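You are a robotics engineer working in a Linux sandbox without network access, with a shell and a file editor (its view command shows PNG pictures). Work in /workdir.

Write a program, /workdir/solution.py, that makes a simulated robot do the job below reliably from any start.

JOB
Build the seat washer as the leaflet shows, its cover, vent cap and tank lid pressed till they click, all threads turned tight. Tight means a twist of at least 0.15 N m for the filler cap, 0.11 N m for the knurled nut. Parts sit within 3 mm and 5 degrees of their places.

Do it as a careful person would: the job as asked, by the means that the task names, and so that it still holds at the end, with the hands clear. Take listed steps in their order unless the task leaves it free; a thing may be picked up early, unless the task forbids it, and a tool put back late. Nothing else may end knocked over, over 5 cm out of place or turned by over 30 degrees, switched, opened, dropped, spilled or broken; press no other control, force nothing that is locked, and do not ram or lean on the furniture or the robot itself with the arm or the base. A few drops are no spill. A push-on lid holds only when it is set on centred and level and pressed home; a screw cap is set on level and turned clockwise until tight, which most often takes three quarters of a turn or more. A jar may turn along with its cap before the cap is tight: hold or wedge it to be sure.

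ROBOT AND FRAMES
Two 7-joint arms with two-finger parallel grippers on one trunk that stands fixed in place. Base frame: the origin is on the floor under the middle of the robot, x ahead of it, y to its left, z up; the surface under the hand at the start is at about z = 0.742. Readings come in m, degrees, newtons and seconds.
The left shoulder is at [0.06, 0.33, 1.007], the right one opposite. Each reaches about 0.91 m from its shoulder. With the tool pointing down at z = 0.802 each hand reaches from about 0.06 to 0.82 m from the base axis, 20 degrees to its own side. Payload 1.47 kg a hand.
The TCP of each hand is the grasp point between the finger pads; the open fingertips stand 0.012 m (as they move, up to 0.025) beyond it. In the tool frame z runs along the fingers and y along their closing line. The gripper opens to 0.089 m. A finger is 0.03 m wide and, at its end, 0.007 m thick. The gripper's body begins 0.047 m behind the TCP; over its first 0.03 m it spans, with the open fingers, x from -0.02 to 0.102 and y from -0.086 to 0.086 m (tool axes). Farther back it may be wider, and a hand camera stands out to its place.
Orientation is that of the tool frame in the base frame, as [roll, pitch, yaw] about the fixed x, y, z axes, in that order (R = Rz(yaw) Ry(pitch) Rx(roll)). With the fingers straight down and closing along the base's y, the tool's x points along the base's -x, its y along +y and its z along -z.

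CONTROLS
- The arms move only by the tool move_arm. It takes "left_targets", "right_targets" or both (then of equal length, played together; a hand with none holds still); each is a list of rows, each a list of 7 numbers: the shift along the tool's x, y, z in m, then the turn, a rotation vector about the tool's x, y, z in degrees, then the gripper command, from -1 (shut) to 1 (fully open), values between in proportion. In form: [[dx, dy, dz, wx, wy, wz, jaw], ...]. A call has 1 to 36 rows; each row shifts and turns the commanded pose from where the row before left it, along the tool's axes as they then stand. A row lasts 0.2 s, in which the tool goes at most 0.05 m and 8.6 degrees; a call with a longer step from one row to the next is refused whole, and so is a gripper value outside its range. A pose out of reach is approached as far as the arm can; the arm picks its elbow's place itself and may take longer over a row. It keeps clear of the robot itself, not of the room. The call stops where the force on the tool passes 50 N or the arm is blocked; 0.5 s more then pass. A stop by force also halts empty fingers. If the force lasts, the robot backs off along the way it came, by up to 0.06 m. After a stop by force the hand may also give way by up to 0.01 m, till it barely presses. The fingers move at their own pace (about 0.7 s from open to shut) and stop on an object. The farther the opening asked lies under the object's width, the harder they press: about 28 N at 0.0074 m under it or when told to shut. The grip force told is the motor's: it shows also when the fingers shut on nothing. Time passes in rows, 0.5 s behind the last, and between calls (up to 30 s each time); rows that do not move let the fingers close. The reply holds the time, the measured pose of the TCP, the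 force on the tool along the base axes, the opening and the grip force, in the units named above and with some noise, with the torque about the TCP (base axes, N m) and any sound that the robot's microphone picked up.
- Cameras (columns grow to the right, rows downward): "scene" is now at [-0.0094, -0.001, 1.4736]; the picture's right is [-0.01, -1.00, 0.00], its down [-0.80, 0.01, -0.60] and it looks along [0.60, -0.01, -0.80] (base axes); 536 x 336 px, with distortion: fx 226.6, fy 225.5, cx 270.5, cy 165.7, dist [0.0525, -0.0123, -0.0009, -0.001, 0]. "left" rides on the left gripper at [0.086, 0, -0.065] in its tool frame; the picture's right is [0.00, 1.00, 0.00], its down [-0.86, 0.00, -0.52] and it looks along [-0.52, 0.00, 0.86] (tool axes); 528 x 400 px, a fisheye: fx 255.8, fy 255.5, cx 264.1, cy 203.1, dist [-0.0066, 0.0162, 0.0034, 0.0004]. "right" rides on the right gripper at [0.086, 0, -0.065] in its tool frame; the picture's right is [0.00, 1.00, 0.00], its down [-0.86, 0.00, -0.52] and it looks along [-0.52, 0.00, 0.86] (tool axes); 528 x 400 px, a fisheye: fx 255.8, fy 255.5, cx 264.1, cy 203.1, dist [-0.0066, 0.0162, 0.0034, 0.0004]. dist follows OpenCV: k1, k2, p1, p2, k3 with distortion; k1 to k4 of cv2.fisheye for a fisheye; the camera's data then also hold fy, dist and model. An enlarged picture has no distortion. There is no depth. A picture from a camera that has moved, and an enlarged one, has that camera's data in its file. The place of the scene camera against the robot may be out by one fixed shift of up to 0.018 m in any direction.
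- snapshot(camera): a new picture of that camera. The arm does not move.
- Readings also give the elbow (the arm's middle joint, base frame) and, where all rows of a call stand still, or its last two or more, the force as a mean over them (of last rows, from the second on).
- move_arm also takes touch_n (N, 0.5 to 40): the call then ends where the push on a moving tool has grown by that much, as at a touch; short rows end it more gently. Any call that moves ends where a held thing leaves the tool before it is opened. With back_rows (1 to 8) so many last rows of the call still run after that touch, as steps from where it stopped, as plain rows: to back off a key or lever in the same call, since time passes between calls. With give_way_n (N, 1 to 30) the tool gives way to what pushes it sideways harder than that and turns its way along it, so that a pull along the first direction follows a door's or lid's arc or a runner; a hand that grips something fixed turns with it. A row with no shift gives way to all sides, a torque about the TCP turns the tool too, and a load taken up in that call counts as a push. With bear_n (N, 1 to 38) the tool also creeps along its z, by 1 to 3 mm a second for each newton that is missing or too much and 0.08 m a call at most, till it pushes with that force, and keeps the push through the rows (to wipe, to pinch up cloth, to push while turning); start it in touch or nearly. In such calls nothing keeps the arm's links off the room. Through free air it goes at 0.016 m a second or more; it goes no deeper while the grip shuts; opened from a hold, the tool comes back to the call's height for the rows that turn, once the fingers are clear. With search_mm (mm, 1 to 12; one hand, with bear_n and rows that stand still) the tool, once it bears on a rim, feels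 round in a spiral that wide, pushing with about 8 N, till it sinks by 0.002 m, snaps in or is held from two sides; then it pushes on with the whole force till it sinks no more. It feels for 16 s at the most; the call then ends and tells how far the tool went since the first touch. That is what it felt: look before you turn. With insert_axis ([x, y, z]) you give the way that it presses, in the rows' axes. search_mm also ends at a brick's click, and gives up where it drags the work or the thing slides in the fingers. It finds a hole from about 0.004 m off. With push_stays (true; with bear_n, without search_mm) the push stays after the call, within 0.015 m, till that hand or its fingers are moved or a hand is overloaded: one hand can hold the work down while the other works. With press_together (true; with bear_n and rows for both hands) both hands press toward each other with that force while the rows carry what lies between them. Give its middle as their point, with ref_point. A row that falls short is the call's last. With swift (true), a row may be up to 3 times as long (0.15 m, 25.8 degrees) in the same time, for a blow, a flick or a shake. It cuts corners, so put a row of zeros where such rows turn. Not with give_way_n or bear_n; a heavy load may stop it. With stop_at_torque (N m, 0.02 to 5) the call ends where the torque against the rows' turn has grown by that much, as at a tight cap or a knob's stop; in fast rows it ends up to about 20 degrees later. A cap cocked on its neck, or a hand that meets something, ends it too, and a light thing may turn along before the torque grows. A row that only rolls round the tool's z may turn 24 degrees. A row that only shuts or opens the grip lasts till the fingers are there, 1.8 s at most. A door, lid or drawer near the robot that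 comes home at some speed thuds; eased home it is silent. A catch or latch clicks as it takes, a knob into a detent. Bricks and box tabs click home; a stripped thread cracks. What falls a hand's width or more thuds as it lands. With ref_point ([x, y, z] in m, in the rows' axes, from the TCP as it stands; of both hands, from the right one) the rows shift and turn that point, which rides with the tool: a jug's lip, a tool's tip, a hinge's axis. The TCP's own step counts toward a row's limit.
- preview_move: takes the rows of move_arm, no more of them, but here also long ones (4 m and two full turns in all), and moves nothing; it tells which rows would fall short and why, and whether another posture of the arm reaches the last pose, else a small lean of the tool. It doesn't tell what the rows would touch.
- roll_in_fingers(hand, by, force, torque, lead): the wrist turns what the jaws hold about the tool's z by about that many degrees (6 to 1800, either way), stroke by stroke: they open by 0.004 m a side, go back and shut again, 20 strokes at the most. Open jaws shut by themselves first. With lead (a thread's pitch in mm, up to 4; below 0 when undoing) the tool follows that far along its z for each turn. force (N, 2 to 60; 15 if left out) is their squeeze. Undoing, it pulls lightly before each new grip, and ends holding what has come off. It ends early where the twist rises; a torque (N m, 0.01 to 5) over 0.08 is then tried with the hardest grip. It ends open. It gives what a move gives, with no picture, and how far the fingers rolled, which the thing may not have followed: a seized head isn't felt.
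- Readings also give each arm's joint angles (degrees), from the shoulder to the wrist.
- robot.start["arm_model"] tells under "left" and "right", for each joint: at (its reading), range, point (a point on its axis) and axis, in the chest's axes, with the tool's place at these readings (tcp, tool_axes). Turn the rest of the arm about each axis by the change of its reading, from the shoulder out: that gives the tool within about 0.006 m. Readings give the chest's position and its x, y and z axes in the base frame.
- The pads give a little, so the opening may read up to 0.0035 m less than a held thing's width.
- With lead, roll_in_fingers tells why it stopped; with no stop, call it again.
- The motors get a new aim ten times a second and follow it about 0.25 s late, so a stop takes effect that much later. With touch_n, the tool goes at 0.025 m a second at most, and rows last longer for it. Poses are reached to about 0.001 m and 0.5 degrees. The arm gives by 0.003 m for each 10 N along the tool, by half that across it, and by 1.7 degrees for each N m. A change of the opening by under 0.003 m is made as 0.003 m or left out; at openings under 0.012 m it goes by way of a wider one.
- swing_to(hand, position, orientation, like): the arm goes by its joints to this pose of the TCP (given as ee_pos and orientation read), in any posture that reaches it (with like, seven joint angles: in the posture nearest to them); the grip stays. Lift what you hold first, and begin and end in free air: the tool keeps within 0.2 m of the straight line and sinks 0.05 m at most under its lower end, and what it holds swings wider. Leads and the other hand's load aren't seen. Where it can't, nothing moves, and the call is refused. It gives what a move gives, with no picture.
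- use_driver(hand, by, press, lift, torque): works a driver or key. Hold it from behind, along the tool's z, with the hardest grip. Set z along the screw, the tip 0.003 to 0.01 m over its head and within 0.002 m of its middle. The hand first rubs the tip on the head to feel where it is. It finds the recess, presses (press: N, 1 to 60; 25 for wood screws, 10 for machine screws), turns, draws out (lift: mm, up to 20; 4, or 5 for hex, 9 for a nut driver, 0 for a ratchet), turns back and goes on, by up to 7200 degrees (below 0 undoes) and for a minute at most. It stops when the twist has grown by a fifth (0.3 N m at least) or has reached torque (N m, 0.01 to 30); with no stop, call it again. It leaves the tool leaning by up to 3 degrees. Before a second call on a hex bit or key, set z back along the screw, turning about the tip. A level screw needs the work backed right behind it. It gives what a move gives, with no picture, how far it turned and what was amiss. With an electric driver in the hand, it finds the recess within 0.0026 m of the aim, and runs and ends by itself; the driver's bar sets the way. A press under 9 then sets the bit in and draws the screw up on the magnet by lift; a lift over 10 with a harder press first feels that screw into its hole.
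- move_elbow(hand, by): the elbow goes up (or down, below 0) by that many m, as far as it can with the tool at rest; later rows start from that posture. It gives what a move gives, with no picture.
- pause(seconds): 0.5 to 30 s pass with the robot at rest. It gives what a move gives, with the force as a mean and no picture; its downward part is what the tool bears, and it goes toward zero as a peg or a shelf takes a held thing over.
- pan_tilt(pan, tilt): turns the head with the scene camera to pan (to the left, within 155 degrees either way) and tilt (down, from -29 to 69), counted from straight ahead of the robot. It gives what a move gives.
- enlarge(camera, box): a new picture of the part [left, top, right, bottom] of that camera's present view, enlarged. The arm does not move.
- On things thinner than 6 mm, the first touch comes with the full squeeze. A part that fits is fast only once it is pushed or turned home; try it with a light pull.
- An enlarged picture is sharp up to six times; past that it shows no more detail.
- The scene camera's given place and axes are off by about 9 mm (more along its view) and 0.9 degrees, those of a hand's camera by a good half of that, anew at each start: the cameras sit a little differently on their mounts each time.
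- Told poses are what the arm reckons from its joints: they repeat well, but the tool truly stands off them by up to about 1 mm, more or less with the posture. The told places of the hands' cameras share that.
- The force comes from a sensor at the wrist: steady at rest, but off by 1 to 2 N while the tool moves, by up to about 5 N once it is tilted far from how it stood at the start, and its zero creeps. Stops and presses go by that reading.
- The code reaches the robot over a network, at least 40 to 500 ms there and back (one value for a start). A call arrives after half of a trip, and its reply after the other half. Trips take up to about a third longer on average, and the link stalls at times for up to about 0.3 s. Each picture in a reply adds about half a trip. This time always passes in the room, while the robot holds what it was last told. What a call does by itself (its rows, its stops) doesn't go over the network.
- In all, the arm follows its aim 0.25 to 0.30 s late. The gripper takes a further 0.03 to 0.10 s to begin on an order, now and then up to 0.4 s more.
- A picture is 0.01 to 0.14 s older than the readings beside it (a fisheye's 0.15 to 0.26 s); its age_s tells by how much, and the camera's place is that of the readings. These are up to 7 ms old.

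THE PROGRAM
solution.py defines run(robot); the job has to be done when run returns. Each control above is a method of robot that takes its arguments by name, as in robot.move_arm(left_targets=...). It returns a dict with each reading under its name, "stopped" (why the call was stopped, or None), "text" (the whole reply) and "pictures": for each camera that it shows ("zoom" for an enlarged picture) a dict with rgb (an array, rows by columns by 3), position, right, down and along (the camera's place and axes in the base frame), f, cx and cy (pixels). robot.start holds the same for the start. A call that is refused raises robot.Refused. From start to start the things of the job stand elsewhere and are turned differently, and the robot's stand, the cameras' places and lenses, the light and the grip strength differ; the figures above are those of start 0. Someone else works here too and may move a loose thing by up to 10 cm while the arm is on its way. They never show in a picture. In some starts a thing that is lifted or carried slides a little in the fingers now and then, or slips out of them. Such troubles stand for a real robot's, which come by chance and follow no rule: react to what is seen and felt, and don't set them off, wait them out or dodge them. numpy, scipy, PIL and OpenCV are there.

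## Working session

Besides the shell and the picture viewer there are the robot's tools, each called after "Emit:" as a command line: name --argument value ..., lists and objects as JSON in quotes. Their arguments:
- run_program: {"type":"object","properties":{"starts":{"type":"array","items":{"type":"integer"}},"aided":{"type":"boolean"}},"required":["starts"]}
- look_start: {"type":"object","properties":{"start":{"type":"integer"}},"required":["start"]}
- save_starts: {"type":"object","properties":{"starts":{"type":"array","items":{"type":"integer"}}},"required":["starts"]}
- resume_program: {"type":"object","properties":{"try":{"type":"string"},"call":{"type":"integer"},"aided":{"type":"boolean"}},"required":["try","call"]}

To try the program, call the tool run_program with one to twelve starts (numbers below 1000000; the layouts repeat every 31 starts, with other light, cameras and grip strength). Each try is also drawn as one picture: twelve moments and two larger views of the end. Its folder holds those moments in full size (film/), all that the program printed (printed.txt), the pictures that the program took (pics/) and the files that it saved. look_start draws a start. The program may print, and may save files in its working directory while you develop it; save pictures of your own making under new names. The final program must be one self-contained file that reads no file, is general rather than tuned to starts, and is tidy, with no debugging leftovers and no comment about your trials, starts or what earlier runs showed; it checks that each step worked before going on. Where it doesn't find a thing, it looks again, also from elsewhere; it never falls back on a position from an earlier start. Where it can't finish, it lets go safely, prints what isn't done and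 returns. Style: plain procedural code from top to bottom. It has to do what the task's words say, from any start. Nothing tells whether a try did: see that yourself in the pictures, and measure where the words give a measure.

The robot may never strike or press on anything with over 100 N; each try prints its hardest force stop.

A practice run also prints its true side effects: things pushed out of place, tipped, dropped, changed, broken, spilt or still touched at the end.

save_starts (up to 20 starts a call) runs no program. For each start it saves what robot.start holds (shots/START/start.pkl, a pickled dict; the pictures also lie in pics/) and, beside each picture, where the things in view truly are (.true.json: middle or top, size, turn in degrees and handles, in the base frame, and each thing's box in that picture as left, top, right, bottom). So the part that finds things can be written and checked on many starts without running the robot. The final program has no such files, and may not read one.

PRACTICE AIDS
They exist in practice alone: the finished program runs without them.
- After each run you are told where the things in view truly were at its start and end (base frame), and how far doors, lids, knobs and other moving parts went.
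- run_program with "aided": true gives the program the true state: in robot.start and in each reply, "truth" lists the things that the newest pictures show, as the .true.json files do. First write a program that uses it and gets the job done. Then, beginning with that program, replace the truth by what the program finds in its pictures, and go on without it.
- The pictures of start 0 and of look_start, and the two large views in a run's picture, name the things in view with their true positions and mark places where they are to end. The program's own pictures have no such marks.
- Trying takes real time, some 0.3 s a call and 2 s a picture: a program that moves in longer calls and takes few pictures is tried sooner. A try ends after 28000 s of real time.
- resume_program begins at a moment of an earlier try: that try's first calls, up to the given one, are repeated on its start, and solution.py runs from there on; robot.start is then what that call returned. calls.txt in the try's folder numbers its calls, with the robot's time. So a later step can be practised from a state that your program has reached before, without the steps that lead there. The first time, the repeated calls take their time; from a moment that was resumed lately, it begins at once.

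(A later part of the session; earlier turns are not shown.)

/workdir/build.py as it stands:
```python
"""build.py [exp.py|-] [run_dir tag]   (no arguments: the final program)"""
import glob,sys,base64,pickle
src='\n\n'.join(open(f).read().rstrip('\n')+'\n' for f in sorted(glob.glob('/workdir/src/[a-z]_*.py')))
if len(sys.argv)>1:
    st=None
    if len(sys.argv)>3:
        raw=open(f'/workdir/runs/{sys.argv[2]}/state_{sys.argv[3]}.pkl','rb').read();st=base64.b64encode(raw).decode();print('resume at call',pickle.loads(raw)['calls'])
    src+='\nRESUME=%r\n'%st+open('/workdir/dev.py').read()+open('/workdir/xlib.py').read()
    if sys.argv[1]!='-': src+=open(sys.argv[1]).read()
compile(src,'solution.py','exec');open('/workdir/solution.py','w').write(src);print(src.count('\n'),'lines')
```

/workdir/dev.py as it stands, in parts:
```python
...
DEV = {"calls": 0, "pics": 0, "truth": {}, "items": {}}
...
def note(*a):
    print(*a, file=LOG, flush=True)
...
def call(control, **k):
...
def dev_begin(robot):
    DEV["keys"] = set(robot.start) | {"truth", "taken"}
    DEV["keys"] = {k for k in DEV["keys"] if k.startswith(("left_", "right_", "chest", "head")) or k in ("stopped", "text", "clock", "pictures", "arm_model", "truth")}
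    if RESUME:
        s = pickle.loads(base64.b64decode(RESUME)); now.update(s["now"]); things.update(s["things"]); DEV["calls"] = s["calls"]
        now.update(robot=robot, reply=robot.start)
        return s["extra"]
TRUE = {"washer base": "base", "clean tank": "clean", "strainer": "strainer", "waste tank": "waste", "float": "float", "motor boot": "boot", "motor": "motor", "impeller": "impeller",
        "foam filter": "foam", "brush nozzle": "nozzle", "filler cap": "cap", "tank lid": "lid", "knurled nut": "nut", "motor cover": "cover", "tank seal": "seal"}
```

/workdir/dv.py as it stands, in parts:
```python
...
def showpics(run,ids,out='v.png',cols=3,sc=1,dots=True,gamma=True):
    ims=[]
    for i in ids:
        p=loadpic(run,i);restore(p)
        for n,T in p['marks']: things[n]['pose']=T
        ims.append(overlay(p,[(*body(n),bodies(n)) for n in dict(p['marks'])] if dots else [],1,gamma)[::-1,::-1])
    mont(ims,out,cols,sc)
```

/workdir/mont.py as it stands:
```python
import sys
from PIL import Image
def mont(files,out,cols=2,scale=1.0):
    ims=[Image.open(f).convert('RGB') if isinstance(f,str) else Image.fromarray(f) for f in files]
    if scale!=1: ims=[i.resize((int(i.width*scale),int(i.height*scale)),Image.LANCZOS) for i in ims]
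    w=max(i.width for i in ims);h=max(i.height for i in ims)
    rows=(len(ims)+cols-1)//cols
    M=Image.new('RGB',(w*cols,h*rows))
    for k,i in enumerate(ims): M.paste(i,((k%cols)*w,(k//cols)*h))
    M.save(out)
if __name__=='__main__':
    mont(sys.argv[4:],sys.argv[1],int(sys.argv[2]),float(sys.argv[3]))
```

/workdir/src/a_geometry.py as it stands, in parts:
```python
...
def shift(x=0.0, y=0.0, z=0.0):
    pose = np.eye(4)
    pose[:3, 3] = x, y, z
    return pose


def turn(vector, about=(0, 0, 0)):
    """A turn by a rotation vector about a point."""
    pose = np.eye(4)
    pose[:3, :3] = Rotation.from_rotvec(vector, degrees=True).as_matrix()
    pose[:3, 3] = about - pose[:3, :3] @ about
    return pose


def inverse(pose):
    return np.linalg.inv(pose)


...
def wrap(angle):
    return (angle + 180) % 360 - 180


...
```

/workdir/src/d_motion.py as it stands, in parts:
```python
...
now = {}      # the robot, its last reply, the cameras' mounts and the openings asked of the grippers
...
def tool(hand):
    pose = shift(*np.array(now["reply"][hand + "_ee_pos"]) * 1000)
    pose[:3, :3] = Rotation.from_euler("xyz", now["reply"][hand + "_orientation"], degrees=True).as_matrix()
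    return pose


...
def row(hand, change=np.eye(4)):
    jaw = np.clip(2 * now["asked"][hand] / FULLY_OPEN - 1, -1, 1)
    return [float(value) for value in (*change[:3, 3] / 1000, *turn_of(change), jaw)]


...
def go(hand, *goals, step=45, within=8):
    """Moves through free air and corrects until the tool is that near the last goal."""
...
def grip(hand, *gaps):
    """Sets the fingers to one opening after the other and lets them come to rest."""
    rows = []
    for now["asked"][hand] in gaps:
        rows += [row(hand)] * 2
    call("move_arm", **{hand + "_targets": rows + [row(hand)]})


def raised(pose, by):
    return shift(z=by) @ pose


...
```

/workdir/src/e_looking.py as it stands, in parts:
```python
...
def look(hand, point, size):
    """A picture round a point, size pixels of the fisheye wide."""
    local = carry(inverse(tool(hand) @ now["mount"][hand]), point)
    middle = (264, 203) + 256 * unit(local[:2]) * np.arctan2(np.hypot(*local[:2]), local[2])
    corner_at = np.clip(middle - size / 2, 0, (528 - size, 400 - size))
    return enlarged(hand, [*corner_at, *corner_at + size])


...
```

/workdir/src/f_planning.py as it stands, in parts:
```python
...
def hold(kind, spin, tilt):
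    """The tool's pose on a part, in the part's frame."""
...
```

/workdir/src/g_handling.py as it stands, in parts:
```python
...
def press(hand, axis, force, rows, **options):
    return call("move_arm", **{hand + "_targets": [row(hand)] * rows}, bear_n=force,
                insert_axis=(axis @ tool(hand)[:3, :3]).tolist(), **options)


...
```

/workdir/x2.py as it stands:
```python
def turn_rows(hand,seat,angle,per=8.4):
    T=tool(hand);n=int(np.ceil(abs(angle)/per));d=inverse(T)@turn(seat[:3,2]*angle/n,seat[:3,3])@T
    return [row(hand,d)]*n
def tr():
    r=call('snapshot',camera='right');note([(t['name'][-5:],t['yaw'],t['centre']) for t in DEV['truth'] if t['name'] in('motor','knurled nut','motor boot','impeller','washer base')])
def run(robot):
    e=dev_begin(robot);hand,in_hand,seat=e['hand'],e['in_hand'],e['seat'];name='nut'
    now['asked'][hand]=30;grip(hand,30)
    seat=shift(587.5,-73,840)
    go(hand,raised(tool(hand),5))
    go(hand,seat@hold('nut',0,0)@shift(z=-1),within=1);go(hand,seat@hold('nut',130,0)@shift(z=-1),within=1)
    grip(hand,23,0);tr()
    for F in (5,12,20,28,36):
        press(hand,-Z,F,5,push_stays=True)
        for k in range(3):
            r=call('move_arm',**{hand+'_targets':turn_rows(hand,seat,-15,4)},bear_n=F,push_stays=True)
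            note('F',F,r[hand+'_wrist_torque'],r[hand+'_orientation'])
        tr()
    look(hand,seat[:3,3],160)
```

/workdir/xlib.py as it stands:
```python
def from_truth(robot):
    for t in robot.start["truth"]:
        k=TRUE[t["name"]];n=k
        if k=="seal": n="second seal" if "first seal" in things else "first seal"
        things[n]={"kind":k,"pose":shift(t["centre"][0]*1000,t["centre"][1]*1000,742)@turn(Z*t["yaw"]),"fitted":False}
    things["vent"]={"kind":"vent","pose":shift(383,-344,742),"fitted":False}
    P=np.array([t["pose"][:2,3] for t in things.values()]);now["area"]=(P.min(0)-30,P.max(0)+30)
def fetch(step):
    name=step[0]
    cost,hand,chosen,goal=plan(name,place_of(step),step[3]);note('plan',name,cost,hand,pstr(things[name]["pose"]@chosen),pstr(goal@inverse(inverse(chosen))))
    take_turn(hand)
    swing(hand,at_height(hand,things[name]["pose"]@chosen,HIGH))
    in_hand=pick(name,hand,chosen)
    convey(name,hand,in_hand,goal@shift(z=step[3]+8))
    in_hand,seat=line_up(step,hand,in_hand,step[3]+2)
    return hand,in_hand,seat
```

Emit:
resume_program --try "015_start0" --call 177 --aided true

```text
start 0: the program ran to its end; ended at 481 s after 32 calls; force stops 0; side effects: sw fan is still touched; sw nut is still touched; picture: runs/016_start0/film.png
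truly, at the start (base frame, m): washer base middle [0.586, -0.073, 0.766], turned -87.0 degrees; tank seal middle [0.382, -0.011, 0.746], turned -57.0 degrees; tank seal middle [0.521, 0.136, 0.746], turned -7.0 degrees; clean tank middle [0.648, 0.149, 0.799], turned 78.0 degrees; strainer middle [0.7, 0.02, 0.753], turned -45.0 degrees; waste tank middle [0.664, -0.361, 0.79], turned 71.0 degrees; float middle [0.462, -0.286, 0.751], turned -85.0 degrees; motor boot middle [0.453, 0.106, 0.76], turned 82.0 degrees; motor middle [0.463, -0.093, 0.782], turned 117.0 degrees; impeller middle [0.462, 0.031, 0.748], turned 106.0 degrees; foam filter middle [0.396, -0.238, 0.751], turned -7.0 degrees; brush nozzle middle [0.39, -0.122, 0.786], turned 82.0 degrees; filler cap middle [0.594, 0.249, 0.754], turned -25.0 degrees; tank lid middle [0.54, -0.373, 0.756], turned -117.0 degrees; knurled nut middle [0.415, 0.21, 0.748], turned 31.0 degrees; motor cover middle [0.458, -0.165, 0.794], turned -95.0 degrees
truly, at the end (base frame, m): washer base middle [0.586, -0.073, 0.766], turned -87.0 degrees; tank seal middle [0.581, 0.021, 0.77], turned -60.0 degrees; tank seal middle [0.591, -0.167, 0.77], turned -19.0 degrees; clean tank middle [0.648, 0.149, 0.799], turned 78.0 degrees; strainer middle [0.7, 0.02, 0.753], turned -45.0 degrees; waste tank middle [0.664, -0.361, 0.79], turned 71.0 degrees; float middle [0.462, -0.286, 0.751], turned -85.0 degrees; motor boot middle [0.587, -0.072, 0.783], turned -102.0 degrees; motor middle [0.587, -0.072, 0.809], turned 167.0 degrees; impeller middle [0.587, -0.072, 0.832], turned -39.0 degrees; foam filter middle [0.396, -0.238, 0.751], turned -7.0 degrees; brush nozzle middle [0.39, -0.122, 0.786], turned 82.0 degrees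; filler cap middle [0.594, 0.249, 0.754], turned -25.0 degrees; tank lid middle [0.54, -0.373, 0.756], turned -117.0 degrees; knurled nut middle [0.588, -0.072, 0.844], turned 77.0 degrees; motor cover middle [0.458, -0.165, 0.794], turned -95.0 degrees
```

```bash
cd /workdir; cut -c1-260 runs/016_start0/log.txt | sed "s/move_ //; s/'insert_axis': [^]]*\], //; s/, 'push_stays': True//"
```

```text
#122 434s R 3  [586.3, -74.9, 865.2] F [-0.2, 0.2, 2.3] Tz 0.01 g 30.0 0.2   
#123 436s R 3  [586.3, -74.4, 870.6] F [0.5, -0.4, 0.2] Tz 0.0 g 30.0 0.2   
#124 440s R 16  [587.8, -73.3, 867.4] F [0.7, -0.2, 0.4] Tz 0.0 g 30.0 0.1 J[22, 28, 4, 96, -2, 56, 27]  
#125 444s R 19  [587.7, -73.7, 867.5] F [0.7, 0.0, 0.7] Tz 0.0 g 30.0 0.0 J[4, 30, 26, 96, -16, 58, -94]  
#126 446s R 5  [587.7, -73.6, 867.5] F [0.6, 0.1, 0.7] Tz 0.0 g 21.3 27.8   
[(' base', -87.0, [0.586, -0.073, 0.766]), (' boot', -56.0, [0.586, -0.073, 0.784]), ('motor', 10.0, [0.587, -0.072, 0.811]), ('eller', 165.0, [0.587, -0.072, 0.834]), ('d nut', -65.0, [0.587, -0.073, 0.846])]
#128 448s R 5 {'bear_n': 5} [588.4, -73.4, 866.9] F [-0.7, -0.7, 4.8] Tz 0.01 g 21.3 27.9   {'right_still pressing with': 5}
#129 450s R 4 {'bear_n': 5} [587.8, -73.5, 866.6] F [0.4, 0.0, 4.6] Tz 0.01 g 21.3 27.7   {'right_still pressing with': 5}
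F 5 [0.09, 0.11, 0.01] [179.8, 0.0, 115.1]
#130 452s R 4 {'bear_n': 5} [587.6, -73.1, 866.6] F [-1.2, -0.7, 4.7] Tz 0.03 g 21.3 27.8   {'right_still pressing with': 5}
F 5 [-0.03, 0.19, 0.03] [-180.0, 0.1, 100.0]
#131 453s R 4 {'bear_n': 5} [587.8, -73.2, 866.6] F [-1.2, -0.1, 5.3] Tz 0.02 g 21.3 28.1   {'right_still pressing with': 5}
F 5 [0.11, 0.19, 0.02] [-179.9, 0.0, 85.4]
[(' base', -87.0, [0.586, -0.073, 0.766]), (' boot', -62.0, [0.586, -0.072, 0.784]), ('motor', -34.0, [0.587, -0.072, 0.811]), ('eller', 121.0, [0.588, -0.072, 0.833]), ('d nut', -110.0, [0.587, -0.072, 0.846])]
#133 455s R 5 {'bear_n': 12} [588.5, -73.0, 865.8] F [-3.1, -1.2, 11.3] Tz 0.09 g 20.7 27.5   {'right_still pressing with': 12}
#134 457s R 4 {'bear_n': 12} [588.0, -72.7, 865.4] F [-3.1, -0.6, 10.4] Tz 0.1 g 20.7 28.1   {'right_still pressing with': 12}
F 12 [-0.09, 0.29, 0.1] [179.9, -0.2, 70.3]
#135 458s R 4 {'bear_n': 12} [587.9, -72.6, 865.3] F [-2.6, -1.6, 12.0] Tz 0.08 g 20.7 27.7   {'right_still pressing with': 12}
F 12 [-0.03, 0.28, 0.08] [179.8, -0.1, 55.5]
#136 460s R 4 {'bear_n': 12} [588.2, -72.6, 865.5] F [-2.9, -0.9, 11.7] Tz 0.1 g 20.7 27.9   {'right_still pressing with': 12}
F 12 [0.03, 0.14, 0.1] [179.9, 0.0, 40.3]
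[(' base', -87.0, [0.586, -0.073, 0.766]), (' boot', -70.0, [0.586, -0.072, 0.783]), ('motor', -71.0, [0.587, -0.072, 0.81]), ('eller', 83.0, [0.588, -0.072, 0.833]), ('d nut', -160.0, [0.587, -0.072, 0.845])]
#138 462s R 5 {'bear_n': 20} [589.1, -72.5, 865.0] F [-4.7, -2.8, 19.9] Tz 0.05 g 20.4 27.6   {'right_still pressing with': 20}
#139 464s R 4 {'bear_n': 20} [588.4, -72.5, 864.5] F [-5.8, -2.6, 19.4] Tz 0.14 g 20.7 28.2   {'right_still pressing with': 20}
F 20 [0.08, 0.47, 0.14] [179.9, -0.3, 25.5]
#140 465s R 4 {'bear_n': 20} [588.7, -72.2, 864.4] F [-6.0, -1.5, 20.7] Tz 0.12 g 20.7 27.5   {'right_still pressing with': 20}
F 20 [0.07, 0.43, 0.12] [179.8, 0.0, 10.7]
#141 467s R 4 {'bear_n': 20} [588.8, -72.5, 864.4] F [-5.2, -1.4, 19.1] Tz 0.12 g 20.7 27.6   {'right_still pressing with': 20}
F 20 [0.07, 0.37, 0.12] [179.8, 0.1, -4.4]
[(' base', -87.0, [0.586, -0.073, 0.766]), (' boot', -81.0, [0.586, -0.072, 0.783]), ('motor', -115.0, [0.587, -0.072, 0.81]), ('eller', 39.0, [0.588, -0.072, 0.833]), ('d nut', 156.0, [0.588, -0.072, 0.845])]
#143 469s R 5 {'bear_n': 28} [589.9, -73.0, 864.4] F [-8.0, -3.1, 27.7] Tz 0.05 g 20.7 27.7   {'right_still pressing with': 28}
#144 471s R 4 {'bear_n': 28} [588.9, -73.0, 863.8] F [-9.4, -2.4, 27.7] Tz 0.17 g 20.7 28.2   {'right_still pressing with': 28}
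F 28 [0.0, 0.66, 0.17] [179.9, 0.0, -19.3]
#145 472s R 4 {'bear_n': 28} [588.9, -73.2, 863.7] F [-9.4, -3.1, 28.0] Tz 0.19 g 20.7 28.0   {'right_still pressing with': 28}
F 28 [-0.06, 0.65, 0.19] [179.8, 0.0, -34.5]
#146 474s R 4 {'bear_n': 28} [588.6, -73.4, 863.4] F [-7.5, -1.5, 27.2] Tz 0.15 g 21.3 27.9   {'right_still pressing with': 28}
F 28 [-0.03, 0.61, 0.15] [179.9, 0.1, -49.5]
[(' base', -87.0, [0.586, -0.073, 0.766]), (' boot', -92.0, [0.586, -0.072, 0.783]), ('motor', -155.0, [0.587, -0.072, 0.81]), ('eller', -1.0, [0.587, -0.072, 0.832]), ('d nut', 116.0, [0.587, -0.072, 0.845])]
#148 476s R 5 {'bear_n': 36} [589.8, -73.4, 863.4] F [-11.4, -4.0, 36.5] Tz 0.06 g 21.3 27.6   {'right_still pressing with': 36}
#149 478s R 4 {'bear_n': 36} [588.8, -73.6, 863.5] F [-10.5, -3.4, 35.0] Tz 0.24 g 21.3 27.8   {'right_still pressing with': 36}
F 36 [-0.16, 0.8, 0.24] [179.8, 0.0, -64.1]
#150 479s R 4 {'bear_n': 36} [588.5, -74.3, 863.4] F [-10.7, -3.4, 35.0] Tz 0.23 g 21.6 27.6   {'right_still pressing with': 36}
F 36 [-0.08, 0.87, 0.23] [179.8, 0.0, -79.3]
#151 481s R 4 {'bear_n': 36} [588.1, -74.6, 863.4] F [-11.5, -4.3, 35.7] Tz 0.26 g 21.6 28.3   {'right_still pressing with': 36}
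F 36 [-0.13, 0.8, 0.26] [179.8, -0.1, -94.0]
[(' base', -87.0, [0.586, -0.073, 0.766]), (' boot', -102.0, [0.587, -0.072, 0.783]), ('motor', 167.0, [0.587, -0.072, 0.809]), ('eller', -39.0, [0.587, -0.072, 0.832]), ('d nut', 78.0, [0.587, -0.072, 0.844])]
#153 picture right
```

```bash
cd /workdir; python3 - <<'E'
s=open('x2.py').read()
s=s[:s.index('def tr')]+'''def tr(r):
    r2=call('snapshot',camera='right');d={t['name']:t for t in DEV['truth']}
    note('    TRUE rel',wrap(d['knurled nut']['yaw']-d['motor']['yaw']),'motor',d['motor']['yaw'],'imp',d['impeller']['yaw'],'z',d['knurled nut']['centre'][2],d['motor']['centre'][2],'tool',r['right_orientation'][2],r['right_wrist_torque'],r['right_contact_force'])
def run(robot):
    e=dev_begin(robot);hand,in_hand,seat=e['hand'],e['in_hand'],e['seat'];name='nut'
    now['asked'][hand]=30;grip(hand,30)
    seat=shift(587.5,-73,840)
    go(hand,raised(tool(hand),5))
    go(hand,seat@hold('nut',0,0)@shift(z=-4),within=1);go(hand,seat@hold('nut',60,0)@shift(z=-4),within=1)
    grip(hand,23,0);tr(now['reply'])
    for F,angs in ((8,[-10,-10]),(14,[-10,-10]),(22,[-10,-10]),(34,[-10,-10,-10,4,4,4,4,4,10,10,10,-10,-10,-10,-10,-10])):
        press(hand,-Z,F,5,push_stays=True)
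        for a in angs:
            r=call('move_arm',**{hand+'_targets':turn_rows(hand,seat,a,4)},bear_n=F,push_stays=True)
            tr(r)
    look(hand,seat[:3,3],160)
'''
open('x2.py','w').write(s)
E
python3 build.py x2.py 014_start0 nut_in
```

```text
resume at call 121
941 lines
```

Emit:
resume_program --try "015_start0" --call 177 --aided true

```text
start 0: the program ran to its end; ended at 490 s after 56 calls; force stops 0; side effects: sw fan is still touched; sw nut is still touched; picture: runs/017_start0/film.png
truly, at the start (base frame, m): washer base middle [0.586, -0.073, 0.766], turned -87.0 degrees; tank seal middle [0.382, -0.011, 0.746], turned -57.0 degrees; tank seal middle [0.521, 0.136, 0.746], turned -7.0 degrees; clean tank middle [0.648, 0.149, 0.799], turned 78.0 degrees; strainer middle [0.7, 0.02, 0.753], turned -45.0 degrees; waste tank middle [0.664, -0.361, 0.79], turned 71.0 degrees; float middle [0.462, -0.286, 0.751], turned -85.0 degrees; motor boot middle [0.453, 0.106, 0.76], turned 82.0 degrees; motor middle [0.463, -0.093, 0.782], turned 117.0 degrees; impeller middle [0.462, 0.031, 0.748], turned 106.0 degrees; foam filter middle [0.396, -0.238, 0.751], turned -7.0 degrees; brush nozzle middle [0.39, -0.122, 0.786], turned 82.0 degrees; filler cap middle [0.594, 0.249, 0.754], turned -25.0 degrees; tank lid middle [0.54, -0.373, 0.756], turned -117.0 degrees; knurled nut middle [0.415, 0.21, 0.748], turned 31.0 degrees; motor cover middle [0.458, -0.165, 0.794], turned -95.0 degrees
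truly, at the end (base frame, m): washer base middle [0.587, -0.073, 0.766], turned -87.0 degrees; tank seal middle [0.581, 0.021, 0.77], turned -60.0 degrees; tank seal middle [0.592, -0.166, 0.77], turned -19.0 degrees; clean tank middle [0.648, 0.149, 0.799], turned 78.0 degrees; strainer middle [0.7, 0.02, 0.753], turned -45.0 degrees; waste tank middle [0.664, -0.361, 0.79], turned 71.0 degrees; float middle [0.462, -0.286, 0.751], turned -85.0 degrees; motor boot middle [0.587, -0.072, 0.783], turned -73.0 degrees; motor middle [0.588, -0.072, 0.81], turned -51.0 degrees; impeller middle [0.589, -0.072, 0.832], turned 103.0 degrees; foam filter middle [0.396, -0.238, 0.751], turned -7.0 degrees; brush nozzle middle [0.39, -0.122, 0.786], turned 82.0 degrees; filler cap middle [0.594, 0.249, 0.754], turned -25.0 degrees; tank lid middle [0.54, -0.373, 0.756], turned -117.0 degrees; knurled nut middle [0.588, -0.072, 0.844], turned -139.0 degrees; motor cover middle [0.458, -0.165, 0.794], turned -95.0 degrees
```

```bash
cd /workdir; grep TRUE runs/017_start0/log.txt; grep -c . runs/017_start0/log.txt; grep -v TRUE runs/017_start0/log.txt | tail -3 | cut -c1-200
```

```text
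    TRUE rel -75.0 motor 10.0 imp 165.0 z 0.846 0.811 tool 60.3 [0.02, 0.11, 0.0] [0.7, -0.2, 0.4]
    TRUE rel -75.0 motor 11.0 imp 165.0 z 0.845 0.81 tool 50.3 [-0.04, 0.15, 0.0] [-0.3, -0.9, 6.1]
    TRUE rel -77.0 motor 5.0 imp 159.0 z 0.845 0.81 tool 40.5 [0.07, 0.17, 0.02] [-0.3, -0.3, 6.2]
    TRUE rel -80.0 motor -1.0 imp 153.0 z 0.845 0.81 tool 30.4 [0.16, 0.17, 0.06] [-1.9, -1.1, 13.7]
    TRUE rel -84.0 motor -7.0 imp 147.0 z 0.845 0.81 tool 20.7 [0.0, 0.11, 0.09] [-2.6, -1.0, 14.0]
    TRUE rel -87.0 motor -12.0 imp 142.0 z 0.845 0.81 tool 10.6 [0.06, 0.38, 0.11] [-5.3, -1.0, 20.6]
    TRUE rel -87.0 motor -22.0 imp 132.0 z 0.845 0.81 tool 0.9 [0.02, 0.36, 0.14] [-5.5, -1.4, 21.1]
    TRUE rel -87.0 motor -32.0 imp 123.0 z 0.845 0.81 tool -9.0 [-0.13, 0.69, 0.23] [-10.5, -4.1, 34.3]
    TRUE rel -87.0 motor -41.0 imp 113.0 z 0.844 0.81 tool -18.8 [0.01, 0.81, 0.21] [-10.8, -4.2, 35.8]
    TRUE rel -88.0 motor -51.0 imp 103.0 z 0.845 0.81 tool -29.4 [-0.06, 0.77, 0.19] [-9.9, -5.4, 35.0]
    TRUE rel -87.0 motor -48.0 imp 106.0 z 0.844 0.81 tool -25.8 [-0.13, 0.63, -0.05] [-9.9, -3.7, 34.4]
    TRUE rel -87.0 motor -45.0 imp 109.0 z 0.844 0.809 tool -22.1 [-0.18, 0.7, -0.08] [-9.9, -3.6, 34.4]
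    TRUE rel -88.0 motor -41.0 imp 113.0 z 0.844 0.809 tool -18.3 [-0.23, 0.77, -0.11] [-10.7, -4.9, 35.0]
    TRUE rel -88.0 motor -37.0 imp 117.0 z 0.844 0.809 tool -14.0 [-0.2, 0.73, -0.16] [-10.6, -4.2, 34.1]
    TRUE rel -87.0 motor -34.0 imp 120.0 z 0.844 0.809 tool -10.2 [-0.17, 0.78, -0.17] [-10.4, -4.5, 34.3]
    TRUE rel -88.0 motor -25.0 imp 129.0 z 0.844 0.81 tool -0.3 [-0.2, 0.81, -0.21] [-10.8, -5.1, 33.3]
    TRUE rel -88.0 motor -15.0 imp 139.0 z 0.845 0.81 tool 9.6 [-0.15, 0.84, -0.22] [-10.3, -5.7, 35.4]
    TRUE rel -87.0 motor -6.0 imp 148.0 z 0.845 0.81 tool 19.6 [-0.19, 0.77, -0.23] [-9.9, -5.3, 33.8]
    TRUE rel -87.0 motor -15.0 imp 140.0 z 0.844 0.809 tool 10.9 [0.01, 0.88, 0.15] [-9.8, -4.4, 34.4]
    TRUE rel -87.0 motor -25.0 imp 129.0 z 0.844 0.81 tool 0.8 [0.01, 0.88, 0.21] [-10.4, -3.6, 33.8]
    TRUE rel -87.0 motor -33.0 imp 121.0 z 0.844 0.81 tool -8.9 [-0.15, 0.72, 0.24] [-10.3, -3.0, 33.5]
    TRUE rel -87.0 motor -42.0 imp 112.0 z 0.844 0.81 tool -18.9 [-0.14, 0.84, 0.25] [-11.0, -3.7, 34.8]
    TRUE rel -88.0 motor -51.0 imp 103.0 z 0.844 0.81 tool -29.1 [-0.12, 0.79, 0.22] [-10.6, -3.4, 33.6]
56
#173 488s move_ R 3 {'bear_n': 34, 'push_stays': True} [590.8, -72.9, 863.6] F [-11.0, -3.7, 34.8] Tz 0.25 g 20.4 27.8   {'right_still pressing with': 34}
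#175 489s move_ R 3 {'bear_n': 34, 'push_stays': True} [590.7, -73.5, 863.5] F [-10.6, -3.4, 33.6] Tz 0.22 g 20.7 28.5   {'right_still pressing with': 34}
#177 picture right
```

```bash
cd /workdir; grep -v TRUE runs/017_start0/log.txt | grep -v picture | head -20 | cut -c1-200 | sed "s/move_ //; s/'insert_axis': [^]]*\], //; s/, 'push_stays': True//; s/{'right_still.*//"; python3 -c "
from dv import *
import glob
showpics('017_start0',[177],cols=1,sc=1.2)"
```

```text
#122 434s R 3  [586.3, -74.9, 865.2] F [0.0, 0.2, 2.5] Tz 0.01 g 30.0 0.2   
#123 436s R 3  [586.3, -74.4, 870.6] F [0.4, -0.2, 0.3] Tz 0.0 g 30.0 0.2   
#124 440s R 16  [587.9, -73.6, 870.3] F [0.7, 0.0, 0.5] Tz 0.0 g 30.0 0.1 J[22, 28, 4, 96, -2, 56, 27]  
#125 441s R 3  [586.8, -73.0, 871.2] F [0.7, 0.2, 0.1] Tz 0.0 g 30.0 0.1   
#126 444s R 10  [587.9, -73.0, 870.3] F [0.7, -0.2, 0.4] Tz 0.0 g 30.0 0.0 J[14, 29, 14, 95, -8, 57, -29]  
#127 446s R 5  [587.9, -72.9, 870.3] F [0.7, -0.2, 0.4] Tz 0.0 g 21.6 28.0   
#129 448s R 5 {'bear_n': 8} [589.0, -72.4, 869.5] F [-1.0, -1.7, 7.5] Tz 0.0 g 21.6 27.7   
#130 449s R 3 {'bear_n': 8} [589.3, -72.5, 868.6] F [-0.3, -0.9, 6.1] Tz 0.0 g 20.4 27.8   
#132 451s R 3 {'bear_n': 8} [589.5, -72.5, 868.2] F [-0.3, -0.3, 6.2] Tz 0.02 g 20.4 27.5   
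#134 453s R 5 {'bear_n': 14} [590.0, -72.4, 867.3] F [-2.4, -1.7, 15.4] Tz 0.01 g 20.4 27.9   
#135 455s R 3 {'bear_n': 14} [589.8, -72.4, 866.5] F [-1.9, -1.1, 13.7] Tz 0.06 g 20.4 27.6   
#137 456s R 3 {'bear_n': 14} [589.7, -72.3, 865.9] F [-2.6, -1.0, 14.0] Tz 0.09 g 20.4 27.0   
#139 459s R 5 {'bear_n': 22} [591.4, -71.8, 865.4] F [-5.1, -2.0, 22.0] Tz 0.05 g 20.4 27.3   
#140 460s R 3 {'bear_n': 22} [590.8, -72.4, 864.7] F [-5.3, -1.0, 20.6] Tz 0.11 g 20.7 27.5   
#142 462s R 3 {'bear_n': 22} [590.5, -72.6, 864.6] F [-5.5, -1.4, 21.1] Tz 0.14 g 20.7 27.4   
#144 464s R 5 {'bear_n': 34} [591.6, -72.7, 864.0] F [-9.0, -4.8, 33.4] Tz 0.06 g 20.7 28.4   
#145 465s R 3 {'bear_n': 34} [590.9, -72.8, 864.1] F [-10.5, -4.1, 34.3] Tz 0.23 g 20.7 27.4   
#147 467s R 3 {'bear_n': 34} [590.8, -74.1, 863.7] F [-10.8, -4.2, 35.8] Tz 0.21 g 20.7 28.0   
#149 469s R 3 {'bear_n': 34} [590.8, -74.3, 863.8] F [-9.9, -5.4, 35.0] Tz 0.19 g 20.7 27.8   
#151 470s R 1 {'bear_n': 34} [591.1, -74.4, 863.6] F [-9.9, -3.7, 34.4] Tz -0.05 g 20.7 27.5   
```

View /workdir/v.png

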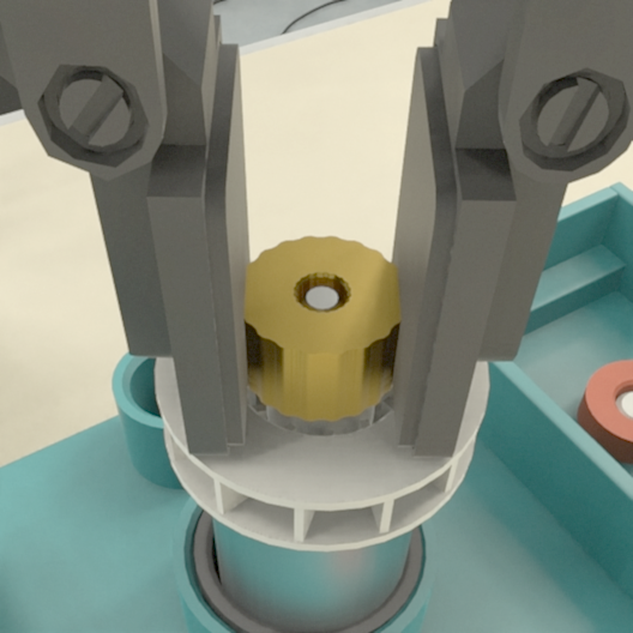

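```bash
cd /workdir; python3 - <<'E'
s=open('x2.py').read()
s=s[:s.index('def run')]+'''def run(robot):
    e=dev_begin(robot);hand,in_hand,seat=e['hand'],e['in_hand'],e['seat'];name='nut'
    now['asked'][hand]=30;grip(hand,30)
    seat=shift(587,-73,839.5)
    go(hand,raised(tool(hand),7))
    go(hand,seat@hold('nut',0,0)@shift(z=-5),within=1)
    for F,off in ((14,0),(24,0),(24,-2.5),(24,-4),(14,-2.5),(14,2.5),(6,3.5),(6,5),(30,0)):
        go(hand,seat@hold('nut',20,0)@shift(z=-5),within=1)
        grip(hand,23,0);z0=tool(hand)[2,3];note('    TRUE ---',F,off);tr(now['reply'])
        s2=shift(x=off)@seat
        rows=[row(hand,shift(*(X*off/2)@tool(hand)[:3,:3]))]*2+[row(hand)]*2
        d=inverse(shift(x=off)@tool(hand))@turn(Z*-5,s2[:3,3])@shift(x=off)@tool(hand)
        r=call('move_arm',**{hand+'_targets':rows+[row(hand,d)]*8},bear_n=F)
        tr(r);note('    TRUE sank',round(z0-tool(hand)[2,3],1),[t['centre'] for t in DEV['truth'] if t['name'] in('washer base','knurled nut')])
        grip(hand,30)
'''
open('x2.py','w').write(s)
E
python3 build.py x2.py 014_start0 nut_in
```

```text
resume at call 121
943 lines
```

Emit:
resume_program --try "015_start0" --call 177 --aided true

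```text
start 0: the program ran to its end; ended at 559 s after 75 calls; force stops 0; side effects: sw fan is still touched; picture: runs/018_start0/film.png
truly, at the start (base frame, m): washer base middle [0.586, -0.073, 0.766], turned -87.0 degrees; tank seal middle [0.382, -0.011, 0.746], turned -57.0 degrees; tank seal middle [0.521, 0.136, 0.746], turned -7.0 degrees; clean tank middle [0.648, 0.149, 0.799], turned 78.0 degrees; strainer middle [0.7, 0.02, 0.753], turned -45.0 degrees; waste tank middle [0.664, -0.361, 0.79], turned 71.0 degrees; float middle [0.462, -0.286, 0.751], turned -85.0 degrees; motor boot middle [0.453, 0.106, 0.76], turned 82.0 degrees; motor middle [0.463, -0.093, 0.782], turned 117.0 degrees; impeller middle [0.462, 0.031, 0.748], turned 106.0 degrees; foam filter middle [0.396, -0.238, 0.751], turned -7.0 degrees; brush nozzle middle [0.39, -0.122, 0.786], turned 82.0 degrees; filler cap middle [0.594, 0.249, 0.754], turned -25.0 degrees; tank lid middle [0.54, -0.373, 0.756], turned -117.0 degrees; knurled nut middle [0.415, 0.21, 0.748], turned 31.0 degrees; motor cover middle [0.458, -0.165, 0.794], turned -95.0 degrees
truly, at the end (base frame, m): washer base middle [0.586, -0.073, 0.766], turned -87.0 degrees; tank seal middle [0.581, 0.021, 0.77], turned -60.0 degrees; tank seal middle [0.591, -0.167, 0.77], turned -19.0 degrees; clean tank middle [0.648, 0.149, 0.799], turned 78.0 degrees; strainer middle [0.7, 0.02, 0.753], turned -45.0 degrees; waste tank middle [0.664, -0.361, 0.79], turned 71.0 degrees; float middle [0.462, -0.286, 0.751], turned -85.0 degrees; motor boot middle [0.586, -0.072, 0.784], turned -83.0 degrees; motor middle [0.586, -0.072, 0.811], turned -121.0 degrees; impeller middle [0.586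, -0.072, 0.833], turned 33.0 degrees; foam filter middle [0.396, -0.238, 0.751], turned -7.0 degrees; brush nozzle middle [0.39, -0.122, 0.786], turned 82.0 degrees; filler cap middle [0.594, 0.249, 0.754], turned -25.0 degrees; tank lid middle [0.54, -0.373, 0.756], turned -117.0 degrees; knurled nut middle [0.586, -0.072, 0.846], turned 150.0 degrees; motor cover middle [0.458, -0.165, 0.794], turned -95.0 degrees
```

```bash
cd /workdir; grep TRUE runs/018_start0/log.txt
```

```text
    TRUE --- 14 0
    TRUE rel -75.0 motor 10.0 imp 165.0 z 0.846 0.811 tool 20.2 [0.08, 0.1, 0.01] [0.7, -0.6, 0.5]
    TRUE rel -87.0 motor 2.0 imp 156.0 z 0.845 0.81 tool -19.7 [-0.04, 0.16, 0.1] [-2.6, -2.1, 12.7]
    TRUE sank 4.0 [[0.586, -0.073, 0.766], [0.587, -0.071, 0.845]]
    TRUE --- 24 0
    TRUE rel -87.0 motor 5.0 imp 159.0 z 0.846 0.811 tool 20.0 [0.01, 0.1, 0.01] [0.7, -0.3, 0.5]
    TRUE rel -88.0 motor -26.0 imp 128.0 z 0.845 0.81 tool -19.6 [-0.31, 0.5, 0.16] [-6.7, -5.1, 23.9]
    TRUE sank 7.6 [[0.586, -0.073, 0.766], [0.587, -0.072, 0.845]]
    TRUE --- 24 -2.5
    TRUE rel -88.0 motor -4.0 imp 150.0 z 0.846 0.811 tool 20.3 [0.05, 0.09, 0.0] [0.7, -0.4, 0.5]
    TRUE rel -88.0 motor -38.0 imp 116.0 z 0.845 0.81 tool -19.8 [-0.32, 0.4, 0.13] [-4.2, -4.4, 24.1]
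    TRUE sank 8.5 [[0.586, -0.073, 0.766], [0.586, -0.072, 0.845]]
    TRUE --- 24 -4
    TRUE rel -88.0 motor -26.0 imp 128.0 z 0.846 0.811 tool 20.1 [0.05, 0.09, 0.0] [0.6, -0.3, 0.3]
    TRUE rel -88.0 motor -48.0 imp 106.0 z 0.845 0.81 tool -20.2 [-0.29, 0.42, 0.08] [-1.2, -4.7, 23.4]
    TRUE sank 7.8 [[0.586, -0.073, 0.766], [0.585, -0.072, 0.845]]
    TRUE --- 14 -2.5
    TRUE rel -87.0 motor -30.0 imp 125.0 z 0.846 0.811 tool 19.9 [0.05, 0.11, 0.01] [0.8, -0.4, 0.5]
    TRUE rel -88.0 motor -44.0 imp 110.0 z 0.845 0.81 tool -19.9 [-0.13, 0.15, 0.07] [-0.6, -1.4, 13.5]
    TRUE sank 5.2 [[0.586, -0.073, 0.766], [0.586, -0.072, 0.845]]
    TRUE --- 14 2.5
    TRUE rel -88.0 motor -38.0 imp 116.0 z 0.846 0.811 tool 20.1 [-0.06, 0.03, 0.0] [0.4, 0.3, 0.8]
    TRUE rel -88.0 motor -45.0 imp 109.0 z 0.845 0.81 tool -19.6 [-0.14, 0.22, 0.06] [-1.1, -2.6, 11.0]
    TRUE sank 6.5 [[0.586, -0.073, 0.766], [0.587, -0.072, 0.845]]
    TRUE --- 6 3.5
    TRUE rel -88.0 motor -40.0 imp 114.0 z 0.846 0.811 tool 20.0 [0.0, 0.09, 0.0] [0.6, 0.0, 0.2]
    TRUE rel -88.0 motor -80.0 imp 74.0 z 0.846 0.811 tool -19.7 [-0.06, 0.22, 0.05] [-2.3, -1.4, 5.4]
    TRUE sank 0.5 [[0.586, -0.073, 0.766], [0.589, -0.072, 0.846]]
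    TRUE --- 6 5
    TRUE rel -88.0 motor -80.0 imp 74.0 z 0.846 0.811 tool 20.0 [-0.02, 0.04, 0.0] [0.3, 0.1, 0.3]
    TRUE rel -88.0 motor -92.0 imp 62.0 z 0.846 0.811 tool -20.2 [-0.07, 0.1, -0.01] [-0.4, -1.9, 4.8]
    TRUE sank 1.3 [[0.586, -0.073, 0.766], [0.587, -0.071, 0.846]]
    TRUE --- 30 0
    TRUE rel -88.0 motor -93.0 imp 61.0 z 0.846 0.811 tool 20.0 [0.01, 0.1, 0.0] [0.7, 0.0, 0.6]
    TRUE rel -88.0 motor -121.0 imp 33.0 z 0.844 0.81 tool -19.5 [-0.48, 0.65, 0.14] [-7.5, -5.7, 29.7]
    TRUE sank 7.5 [[0.586, -0.073, 0.766], [0.586, -0.071, 0.844]]
```

```bash
cd /workdir; python3 - <<'E'
s=open('x2.py').read()
s=s[:s.index('def run')]+'''def run(robot):
    e=dev_begin(robot);hand,in_hand,seat=e['hand'],e['in_hand'],e['seat'];name='nut'
    now['asked'][hand]=30;grip(hand,30)
    seat=shift(587,-73,839.5)
    go(hand,raised(tool(hand),7))
    go(hand,seat@hold('nut',0,0)@shift(z=-3),within=1)
    for F,dz,sg in ((4,2,1),(6,2,1),(6,3.5,-1),(8,3.5,1),(10,3.5,-1),(12,3.5,1)):
        c=[t['centre'] for t in DEV['truth'] if t['name']=='knurled nut']
        if c: seat=shift(c[0][0]*1000+1,c[0][1]*1000,839.5)
        go(hand,seat@hold('nut',30,0)@shift(z=-3),within=1)
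        grip(hand,23,0);T0=tool(hand);z0=T0[2,3];note('    TRUE ---',F,dz,sg);tr(now['reply'])
        r=call('move_arm',**{hand+'_targets':[row(hand,shift(z=dz))]+[row(hand)]*6},bear_n=F,insert_axis=[0,sg,0],push_stays=True);tr(r)
        for k in range(3):
            r=call('move_arm',**{hand+'_targets':[row(hand,turn(Z*5))]*4},bear_n=F,insert_axis=[0,sg,0],push_stays=True)
            tr(r)
        note('    TRUE moved',(tool(hand)-T0)[:3,3].round(1),[(t['centre'],t['tilt']) for t in DEV['truth'] if t['name'] in('washer base','knurled nut')])
        T=tool(hand);T[:3,3]=T0[:3,3];go(hand,T)
        grip(hand,30);tr(now['reply'])
'''
open('x2.py','w').write(s)
E
python3 build.py x2.py 014_start0 nut_in
```

```text
resume at call 121
946 lines
```

Emit:
resume_program --try "015_start0" --call 177 --aided true

```text
start 0: the program ran to its end; ended at 551 s after 93 calls; force stops 0; side effects: none; picture: runs/019_start0/film.png
truly, at the start (base frame, m): washer base middle [0.586, -0.073, 0.766], turned -87.0 degrees; tank seal middle [0.382, -0.011, 0.746], turned -57.0 degrees; tank seal middle [0.521, 0.136, 0.746], turned -7.0 degrees; clean tank middle [0.648, 0.149, 0.799], turned 78.0 degrees; strainer middle [0.7, 0.02, 0.753], turned -45.0 degrees; waste tank middle [0.664, -0.361, 0.79], turned 71.0 degrees; float middle [0.462, -0.286, 0.751], turned -85.0 degrees; motor boot middle [0.453, 0.106, 0.76], turned 82.0 degrees; motor middle [0.463, -0.093, 0.782], turned 117.0 degrees; impeller middle [0.462, 0.031, 0.748], turned 106.0 degrees; foam filter middle [0.396, -0.238, 0.751], turned -7.0 degrees; brush nozzle middle [0.39, -0.122, 0.786], turned 82.0 degrees; filler cap middle [0.594, 0.249, 0.754], turned -25.0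 degrees; tank lid middle [0.54, -0.373, 0.756], turned -117.0 degrees; knurled nut middle [0.415, 0.21, 0.748], turned 31.0 degrees; motor cover middle [0.458, -0.165, 0.794], turned -95.0 degrees
truly, at the end (base frame, m): washer base middle [0.586, -0.073, 0.766], turned -87.0 degrees; tank seal middle [0.581, 0.021, 0.77], turned -60.0 degrees; tank seal middle [0.591, -0.167, 0.77], turned -19.0 degrees; clean tank middle [0.648, 0.149, 0.799], turned 78.0 degrees; strainer middle [0.7, 0.02, 0.753], turned -45.0 degrees; waste tank middle [0.664, -0.361, 0.79], turned 71.0 degrees; float middle [0.462, -0.286, 0.751], turned -85.0 degrees; motor boot middle [0.586, -0.073, 0.784], turned -87.0 degrees; motor middle [0.585, -0.073, 0.811], turned 135.0 degrees; impeller middle [0.585, -0.073, 0.834], turned -71.0 degrees; foam filter middle [0.396, -0.238, 0.751], turned -7.0 degrees; brush nozzle middle [0.39, -0.122, 0.786], turned 82.0 degrees; filler cap middle [0.594, 0.249, 0.754], turned -25.0 degrees; tank lid middle [0.54, -0.373, 0.756], turned -117.0 degrees; knurled nut middle [0.585, -0.073, 0.846], turned 39.0 degrees; motor cover middle [0.458, -0.165, 0.794], turned -95.0 degrees
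```

```bash
cd /workdir; grep -E "TRUE|REFUSED" runs/019_start0/log.txt
```

```text
    TRUE --- 4 2 1
    TRUE rel -75.0 motor 10.0 imp 165.0 z 0.846 0.811 tool 30.0 [0.07, 0.11, 0.0] [0.7, -0.7, 0.6]
    TRUE rel -75.0 motor 10.0 imp 165.0 z 0.846 0.811 tool 30.1 [0.18, 0.22, 0.02] [-1.8, 2.5, 3.7]
    TRUE rel -76.0 motor -9.0 imp 146.0 z 0.846 0.811 tool 10.1 [0.19, 0.13, 0.04] [-1.0, 2.5, 2.5]
    TRUE rel -77.0 motor -27.0 imp 127.0 z 0.847 0.812 tool -9.6 [0.31, 0.14, 0.06] [-1.0, 2.5, 2.7]
    TRUE rel -80.0 motor -44.0 imp 110.0 z 0.847 0.812 tool -29.7 [0.23, 0.11, 0.08] [-1.0, 3.0, 4.0]
    TRUE moved [ 3.4 -7.5  0.1] [([0.586, -0.073, 0.766], 0), ([0.59, -0.078, 0.847], 5)]
    TRUE rel -81.0 motor -44.0 imp 110.0 z 0.846 0.811 tool -30.1 [0.02, 0.08, 0.0] [0.6, -0.1, 0.6]
    TRUE --- 6 2 1
    TRUE rel -80.0 motor -46.0 imp 108.0 z 0.846 0.811 tool 30.4 [0.01, 0.1, 0.01] [1.1, -0.8, 0.6]
    TRUE rel -80.0 motor -46.0 imp 108.0 z 0.847 0.812 tool 30.5 [0.31, 0.25, 0.03] [-2.7, 3.9, 3.9]
    TRUE rel -82.0 motor -64.0 imp 90.0 z 0.847 0.812 tool 10.9 [0.33, 0.23, 0.08] [-2.6, 4.6, 3.8]
    TRUE rel -84.0 motor -81.0 imp 73.0 z 0.847 0.813 tool -9.1 [0.31, 0.19, 0.11] [-2.4, 5.5, 4.2]
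    TRUE rel -84.0 motor -101.0 imp 53.0 z 0.848 0.813 tool -29.2 [0.27, 0.12, 0.07] [-1.3, 4.7, 4.5]
    TRUE moved [ 4.7 -8.9  0.9] [([0.586, -0.073, 0.766], 0), ([0.59, -0.08, 0.848], 7)]
    TRUE rel -84.0 motor -102.0 imp 53.0 z 0.846 0.811 tool -29.7 [0.03, 0.05, 0.01] [0.7, 0.2, 0.4]
    TRUE --- 6 3.5 -1
    TRUE rel -85.0 motor -101.0 imp 53.0 z 0.846 0.811 tool 30.0 [0.05, 0.07, 0.0] [0.5, -0.4, 0.7]
    TRUE rel -85.0 motor -101.0 imp 53.0 z 0.846 0.811 tool 29.6 [-0.22, -0.04, 0.01] [2.2, -4.6, 4.7]
    TRUE rel -85.0 motor -108.0 imp 46.0 z 0.847 0.812 tool 9.7 [-0.29, -0.05, 0.1] [3.7, -5.5, 4.4]
    TRUE rel -85.0 motor -127.0 imp 27.0 z 0.847 0.812 tool -10.2 [-0.33, 0.08, 0.08] [2.2, -5.6, 5.8]
    TRUE rel -89.0 motor -142.0 imp 13.0 z 0.847 0.813 tool -30.2 [-0.32, 0.18, 0.11] [0.9, -5.8, 6.7]
    TRUE moved [-0.3  4.2  0.8] [([0.586, -0.073, 0.766], 0), ([0.584, -0.067, 0.847], 6)]
    TRUE rel -89.0 motor -143.0 imp 11.0 z 0.846 0.811 tool -30.1 [0.02, 0.1, 0.0] [0.5, -0.3, 0.4]
    TRUE --- 8 3.5 1
    TRUE rel -89.0 motor -139.0 imp 15.0 z 0.846 0.811 tool 29.9 [0.03, 0.15, 0.0] [1.0, -0.3, 0.6]
    TRUE rel -90.0 motor -135.0 imp 19.0 z 0.847 0.812 tool 30.2 [0.27, 0.33, -0.02] [-4.2, 4.5, 6.0]
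    TRUE rel -90.0 motor -145.0 imp 9.0 z 0.848 0.813 tool 10.9 [0.42, 0.24, 0.09] [-3.7, 6.1, 5.4]
    TRUE rel -91.0 motor -165.0 imp -11.0 z 0.848 0.813 tool -9.2 [0.38, 0.19, 0.15] [-2.2, 6.1, 4.8]
    TRUE rel -94.0 motor -180.0 imp -26.0 z 0.848 0.814 tool -29.2 [0.26, 0.08, 0.07] [-1.5, 6.9, 5.3]
    TRUE moved [  5.6 -10.3   0.3] [([0.586, -0.073, 0.766], 0), ([0.591, -0.082, 0.848], 9)]
    TRUE rel -94.0 motor 178.0 imp -28.0 z 0.846 0.811 tool -29.8 [-0.01, 0.1, 0.01] [0.7, 0.0, 0.4]
    TRUE --- 10 3.5 -1
    TRUE rel -93.0 motor 179.0 imp -27.0 z 0.846 0.811 tool 29.9 [0.01, 0.09, 0.01] [0.8, -0.3, 0.7]
    TRUE rel -94.0 motor -179.0 imp -25.0 z 0.847 0.812 tool 29.4 [-0.35, -0.13, -0.01] [4.2, -6.6, 5.8]
    TRUE rel -94.0 motor 173.0 imp -33.0 z 0.848 0.814 tool 9.6 [-0.37, -0.04, 0.15] [3.8, -6.9, 7.4]
    TRUE rel -95.0 motor 160.0 imp -46.0 z 0.848 0.814 tool -10.2 [-0.45, 0.09, 0.19] [2.0, -9.1, 8.1]
    TRUE rel -96.0 motor 156.0 imp -50.0 z 0.848 0.814 tool -30.4 [-0.46, 0.18, 0.1] [1.5, -9.8, 8.6]
    TRUE moved [-3.9 12.4  1.1] [([0.586, -0.073, 0.766], 0), ([0.582, -0.06, 0.848], 11)]
    TRUE rel -96.0 motor 158.0 imp -48.0 z 0.846 0.811 tool -30.5 [0.03, 0.08, 0.0] [0.5, -0.2, 0.5]
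    TRUE --- 12 3.5 1
    TRUE rel -95.0 motor 158.0 imp -48.0 z 0.846 0.811 tool 30.0 [0.02, 0.07, 0.01] [0.6, -0.3, 0.5]
    TRUE rel -96.0 motor 153.0 imp -53.0 z 0.848 0.813 tool 30.6 [0.44, 0.18, 0.04] [-3.1, 6.9, 5.8]
    TRUE rel -96.0 motor 137.0 imp -69.0 z 0.848 0.814 tool 11.1 [0.34, 0.25, 0.19] [-6.4, 8.5, 7.7]
    TRUE rel -97.0 motor 135.0 imp -72.0 z 0.848 0.814 tool -8.9 [0.49, 0.2, 0.05] [-3.5, 11.1, 6.0]
    TRUE rel -97.0 motor 135.0 imp -72.0 z 0.848 0.814 tool -29.0 [0.42, -0.01, -0.02] [-1.4, 10.6, 5.8]
    TRUE moved [  9.8 -17.    1.1] [([0.586, -0.073, 0.766], 0), ([0.59, -0.087, 0.848], 12)]
    TRUE rel -96.0 motor 135.0 imp -71.0 z 0.846 0.811 tool -29.4 [0.02, 0.11, 0.0] [0.8, -0.1, 0.3]
```

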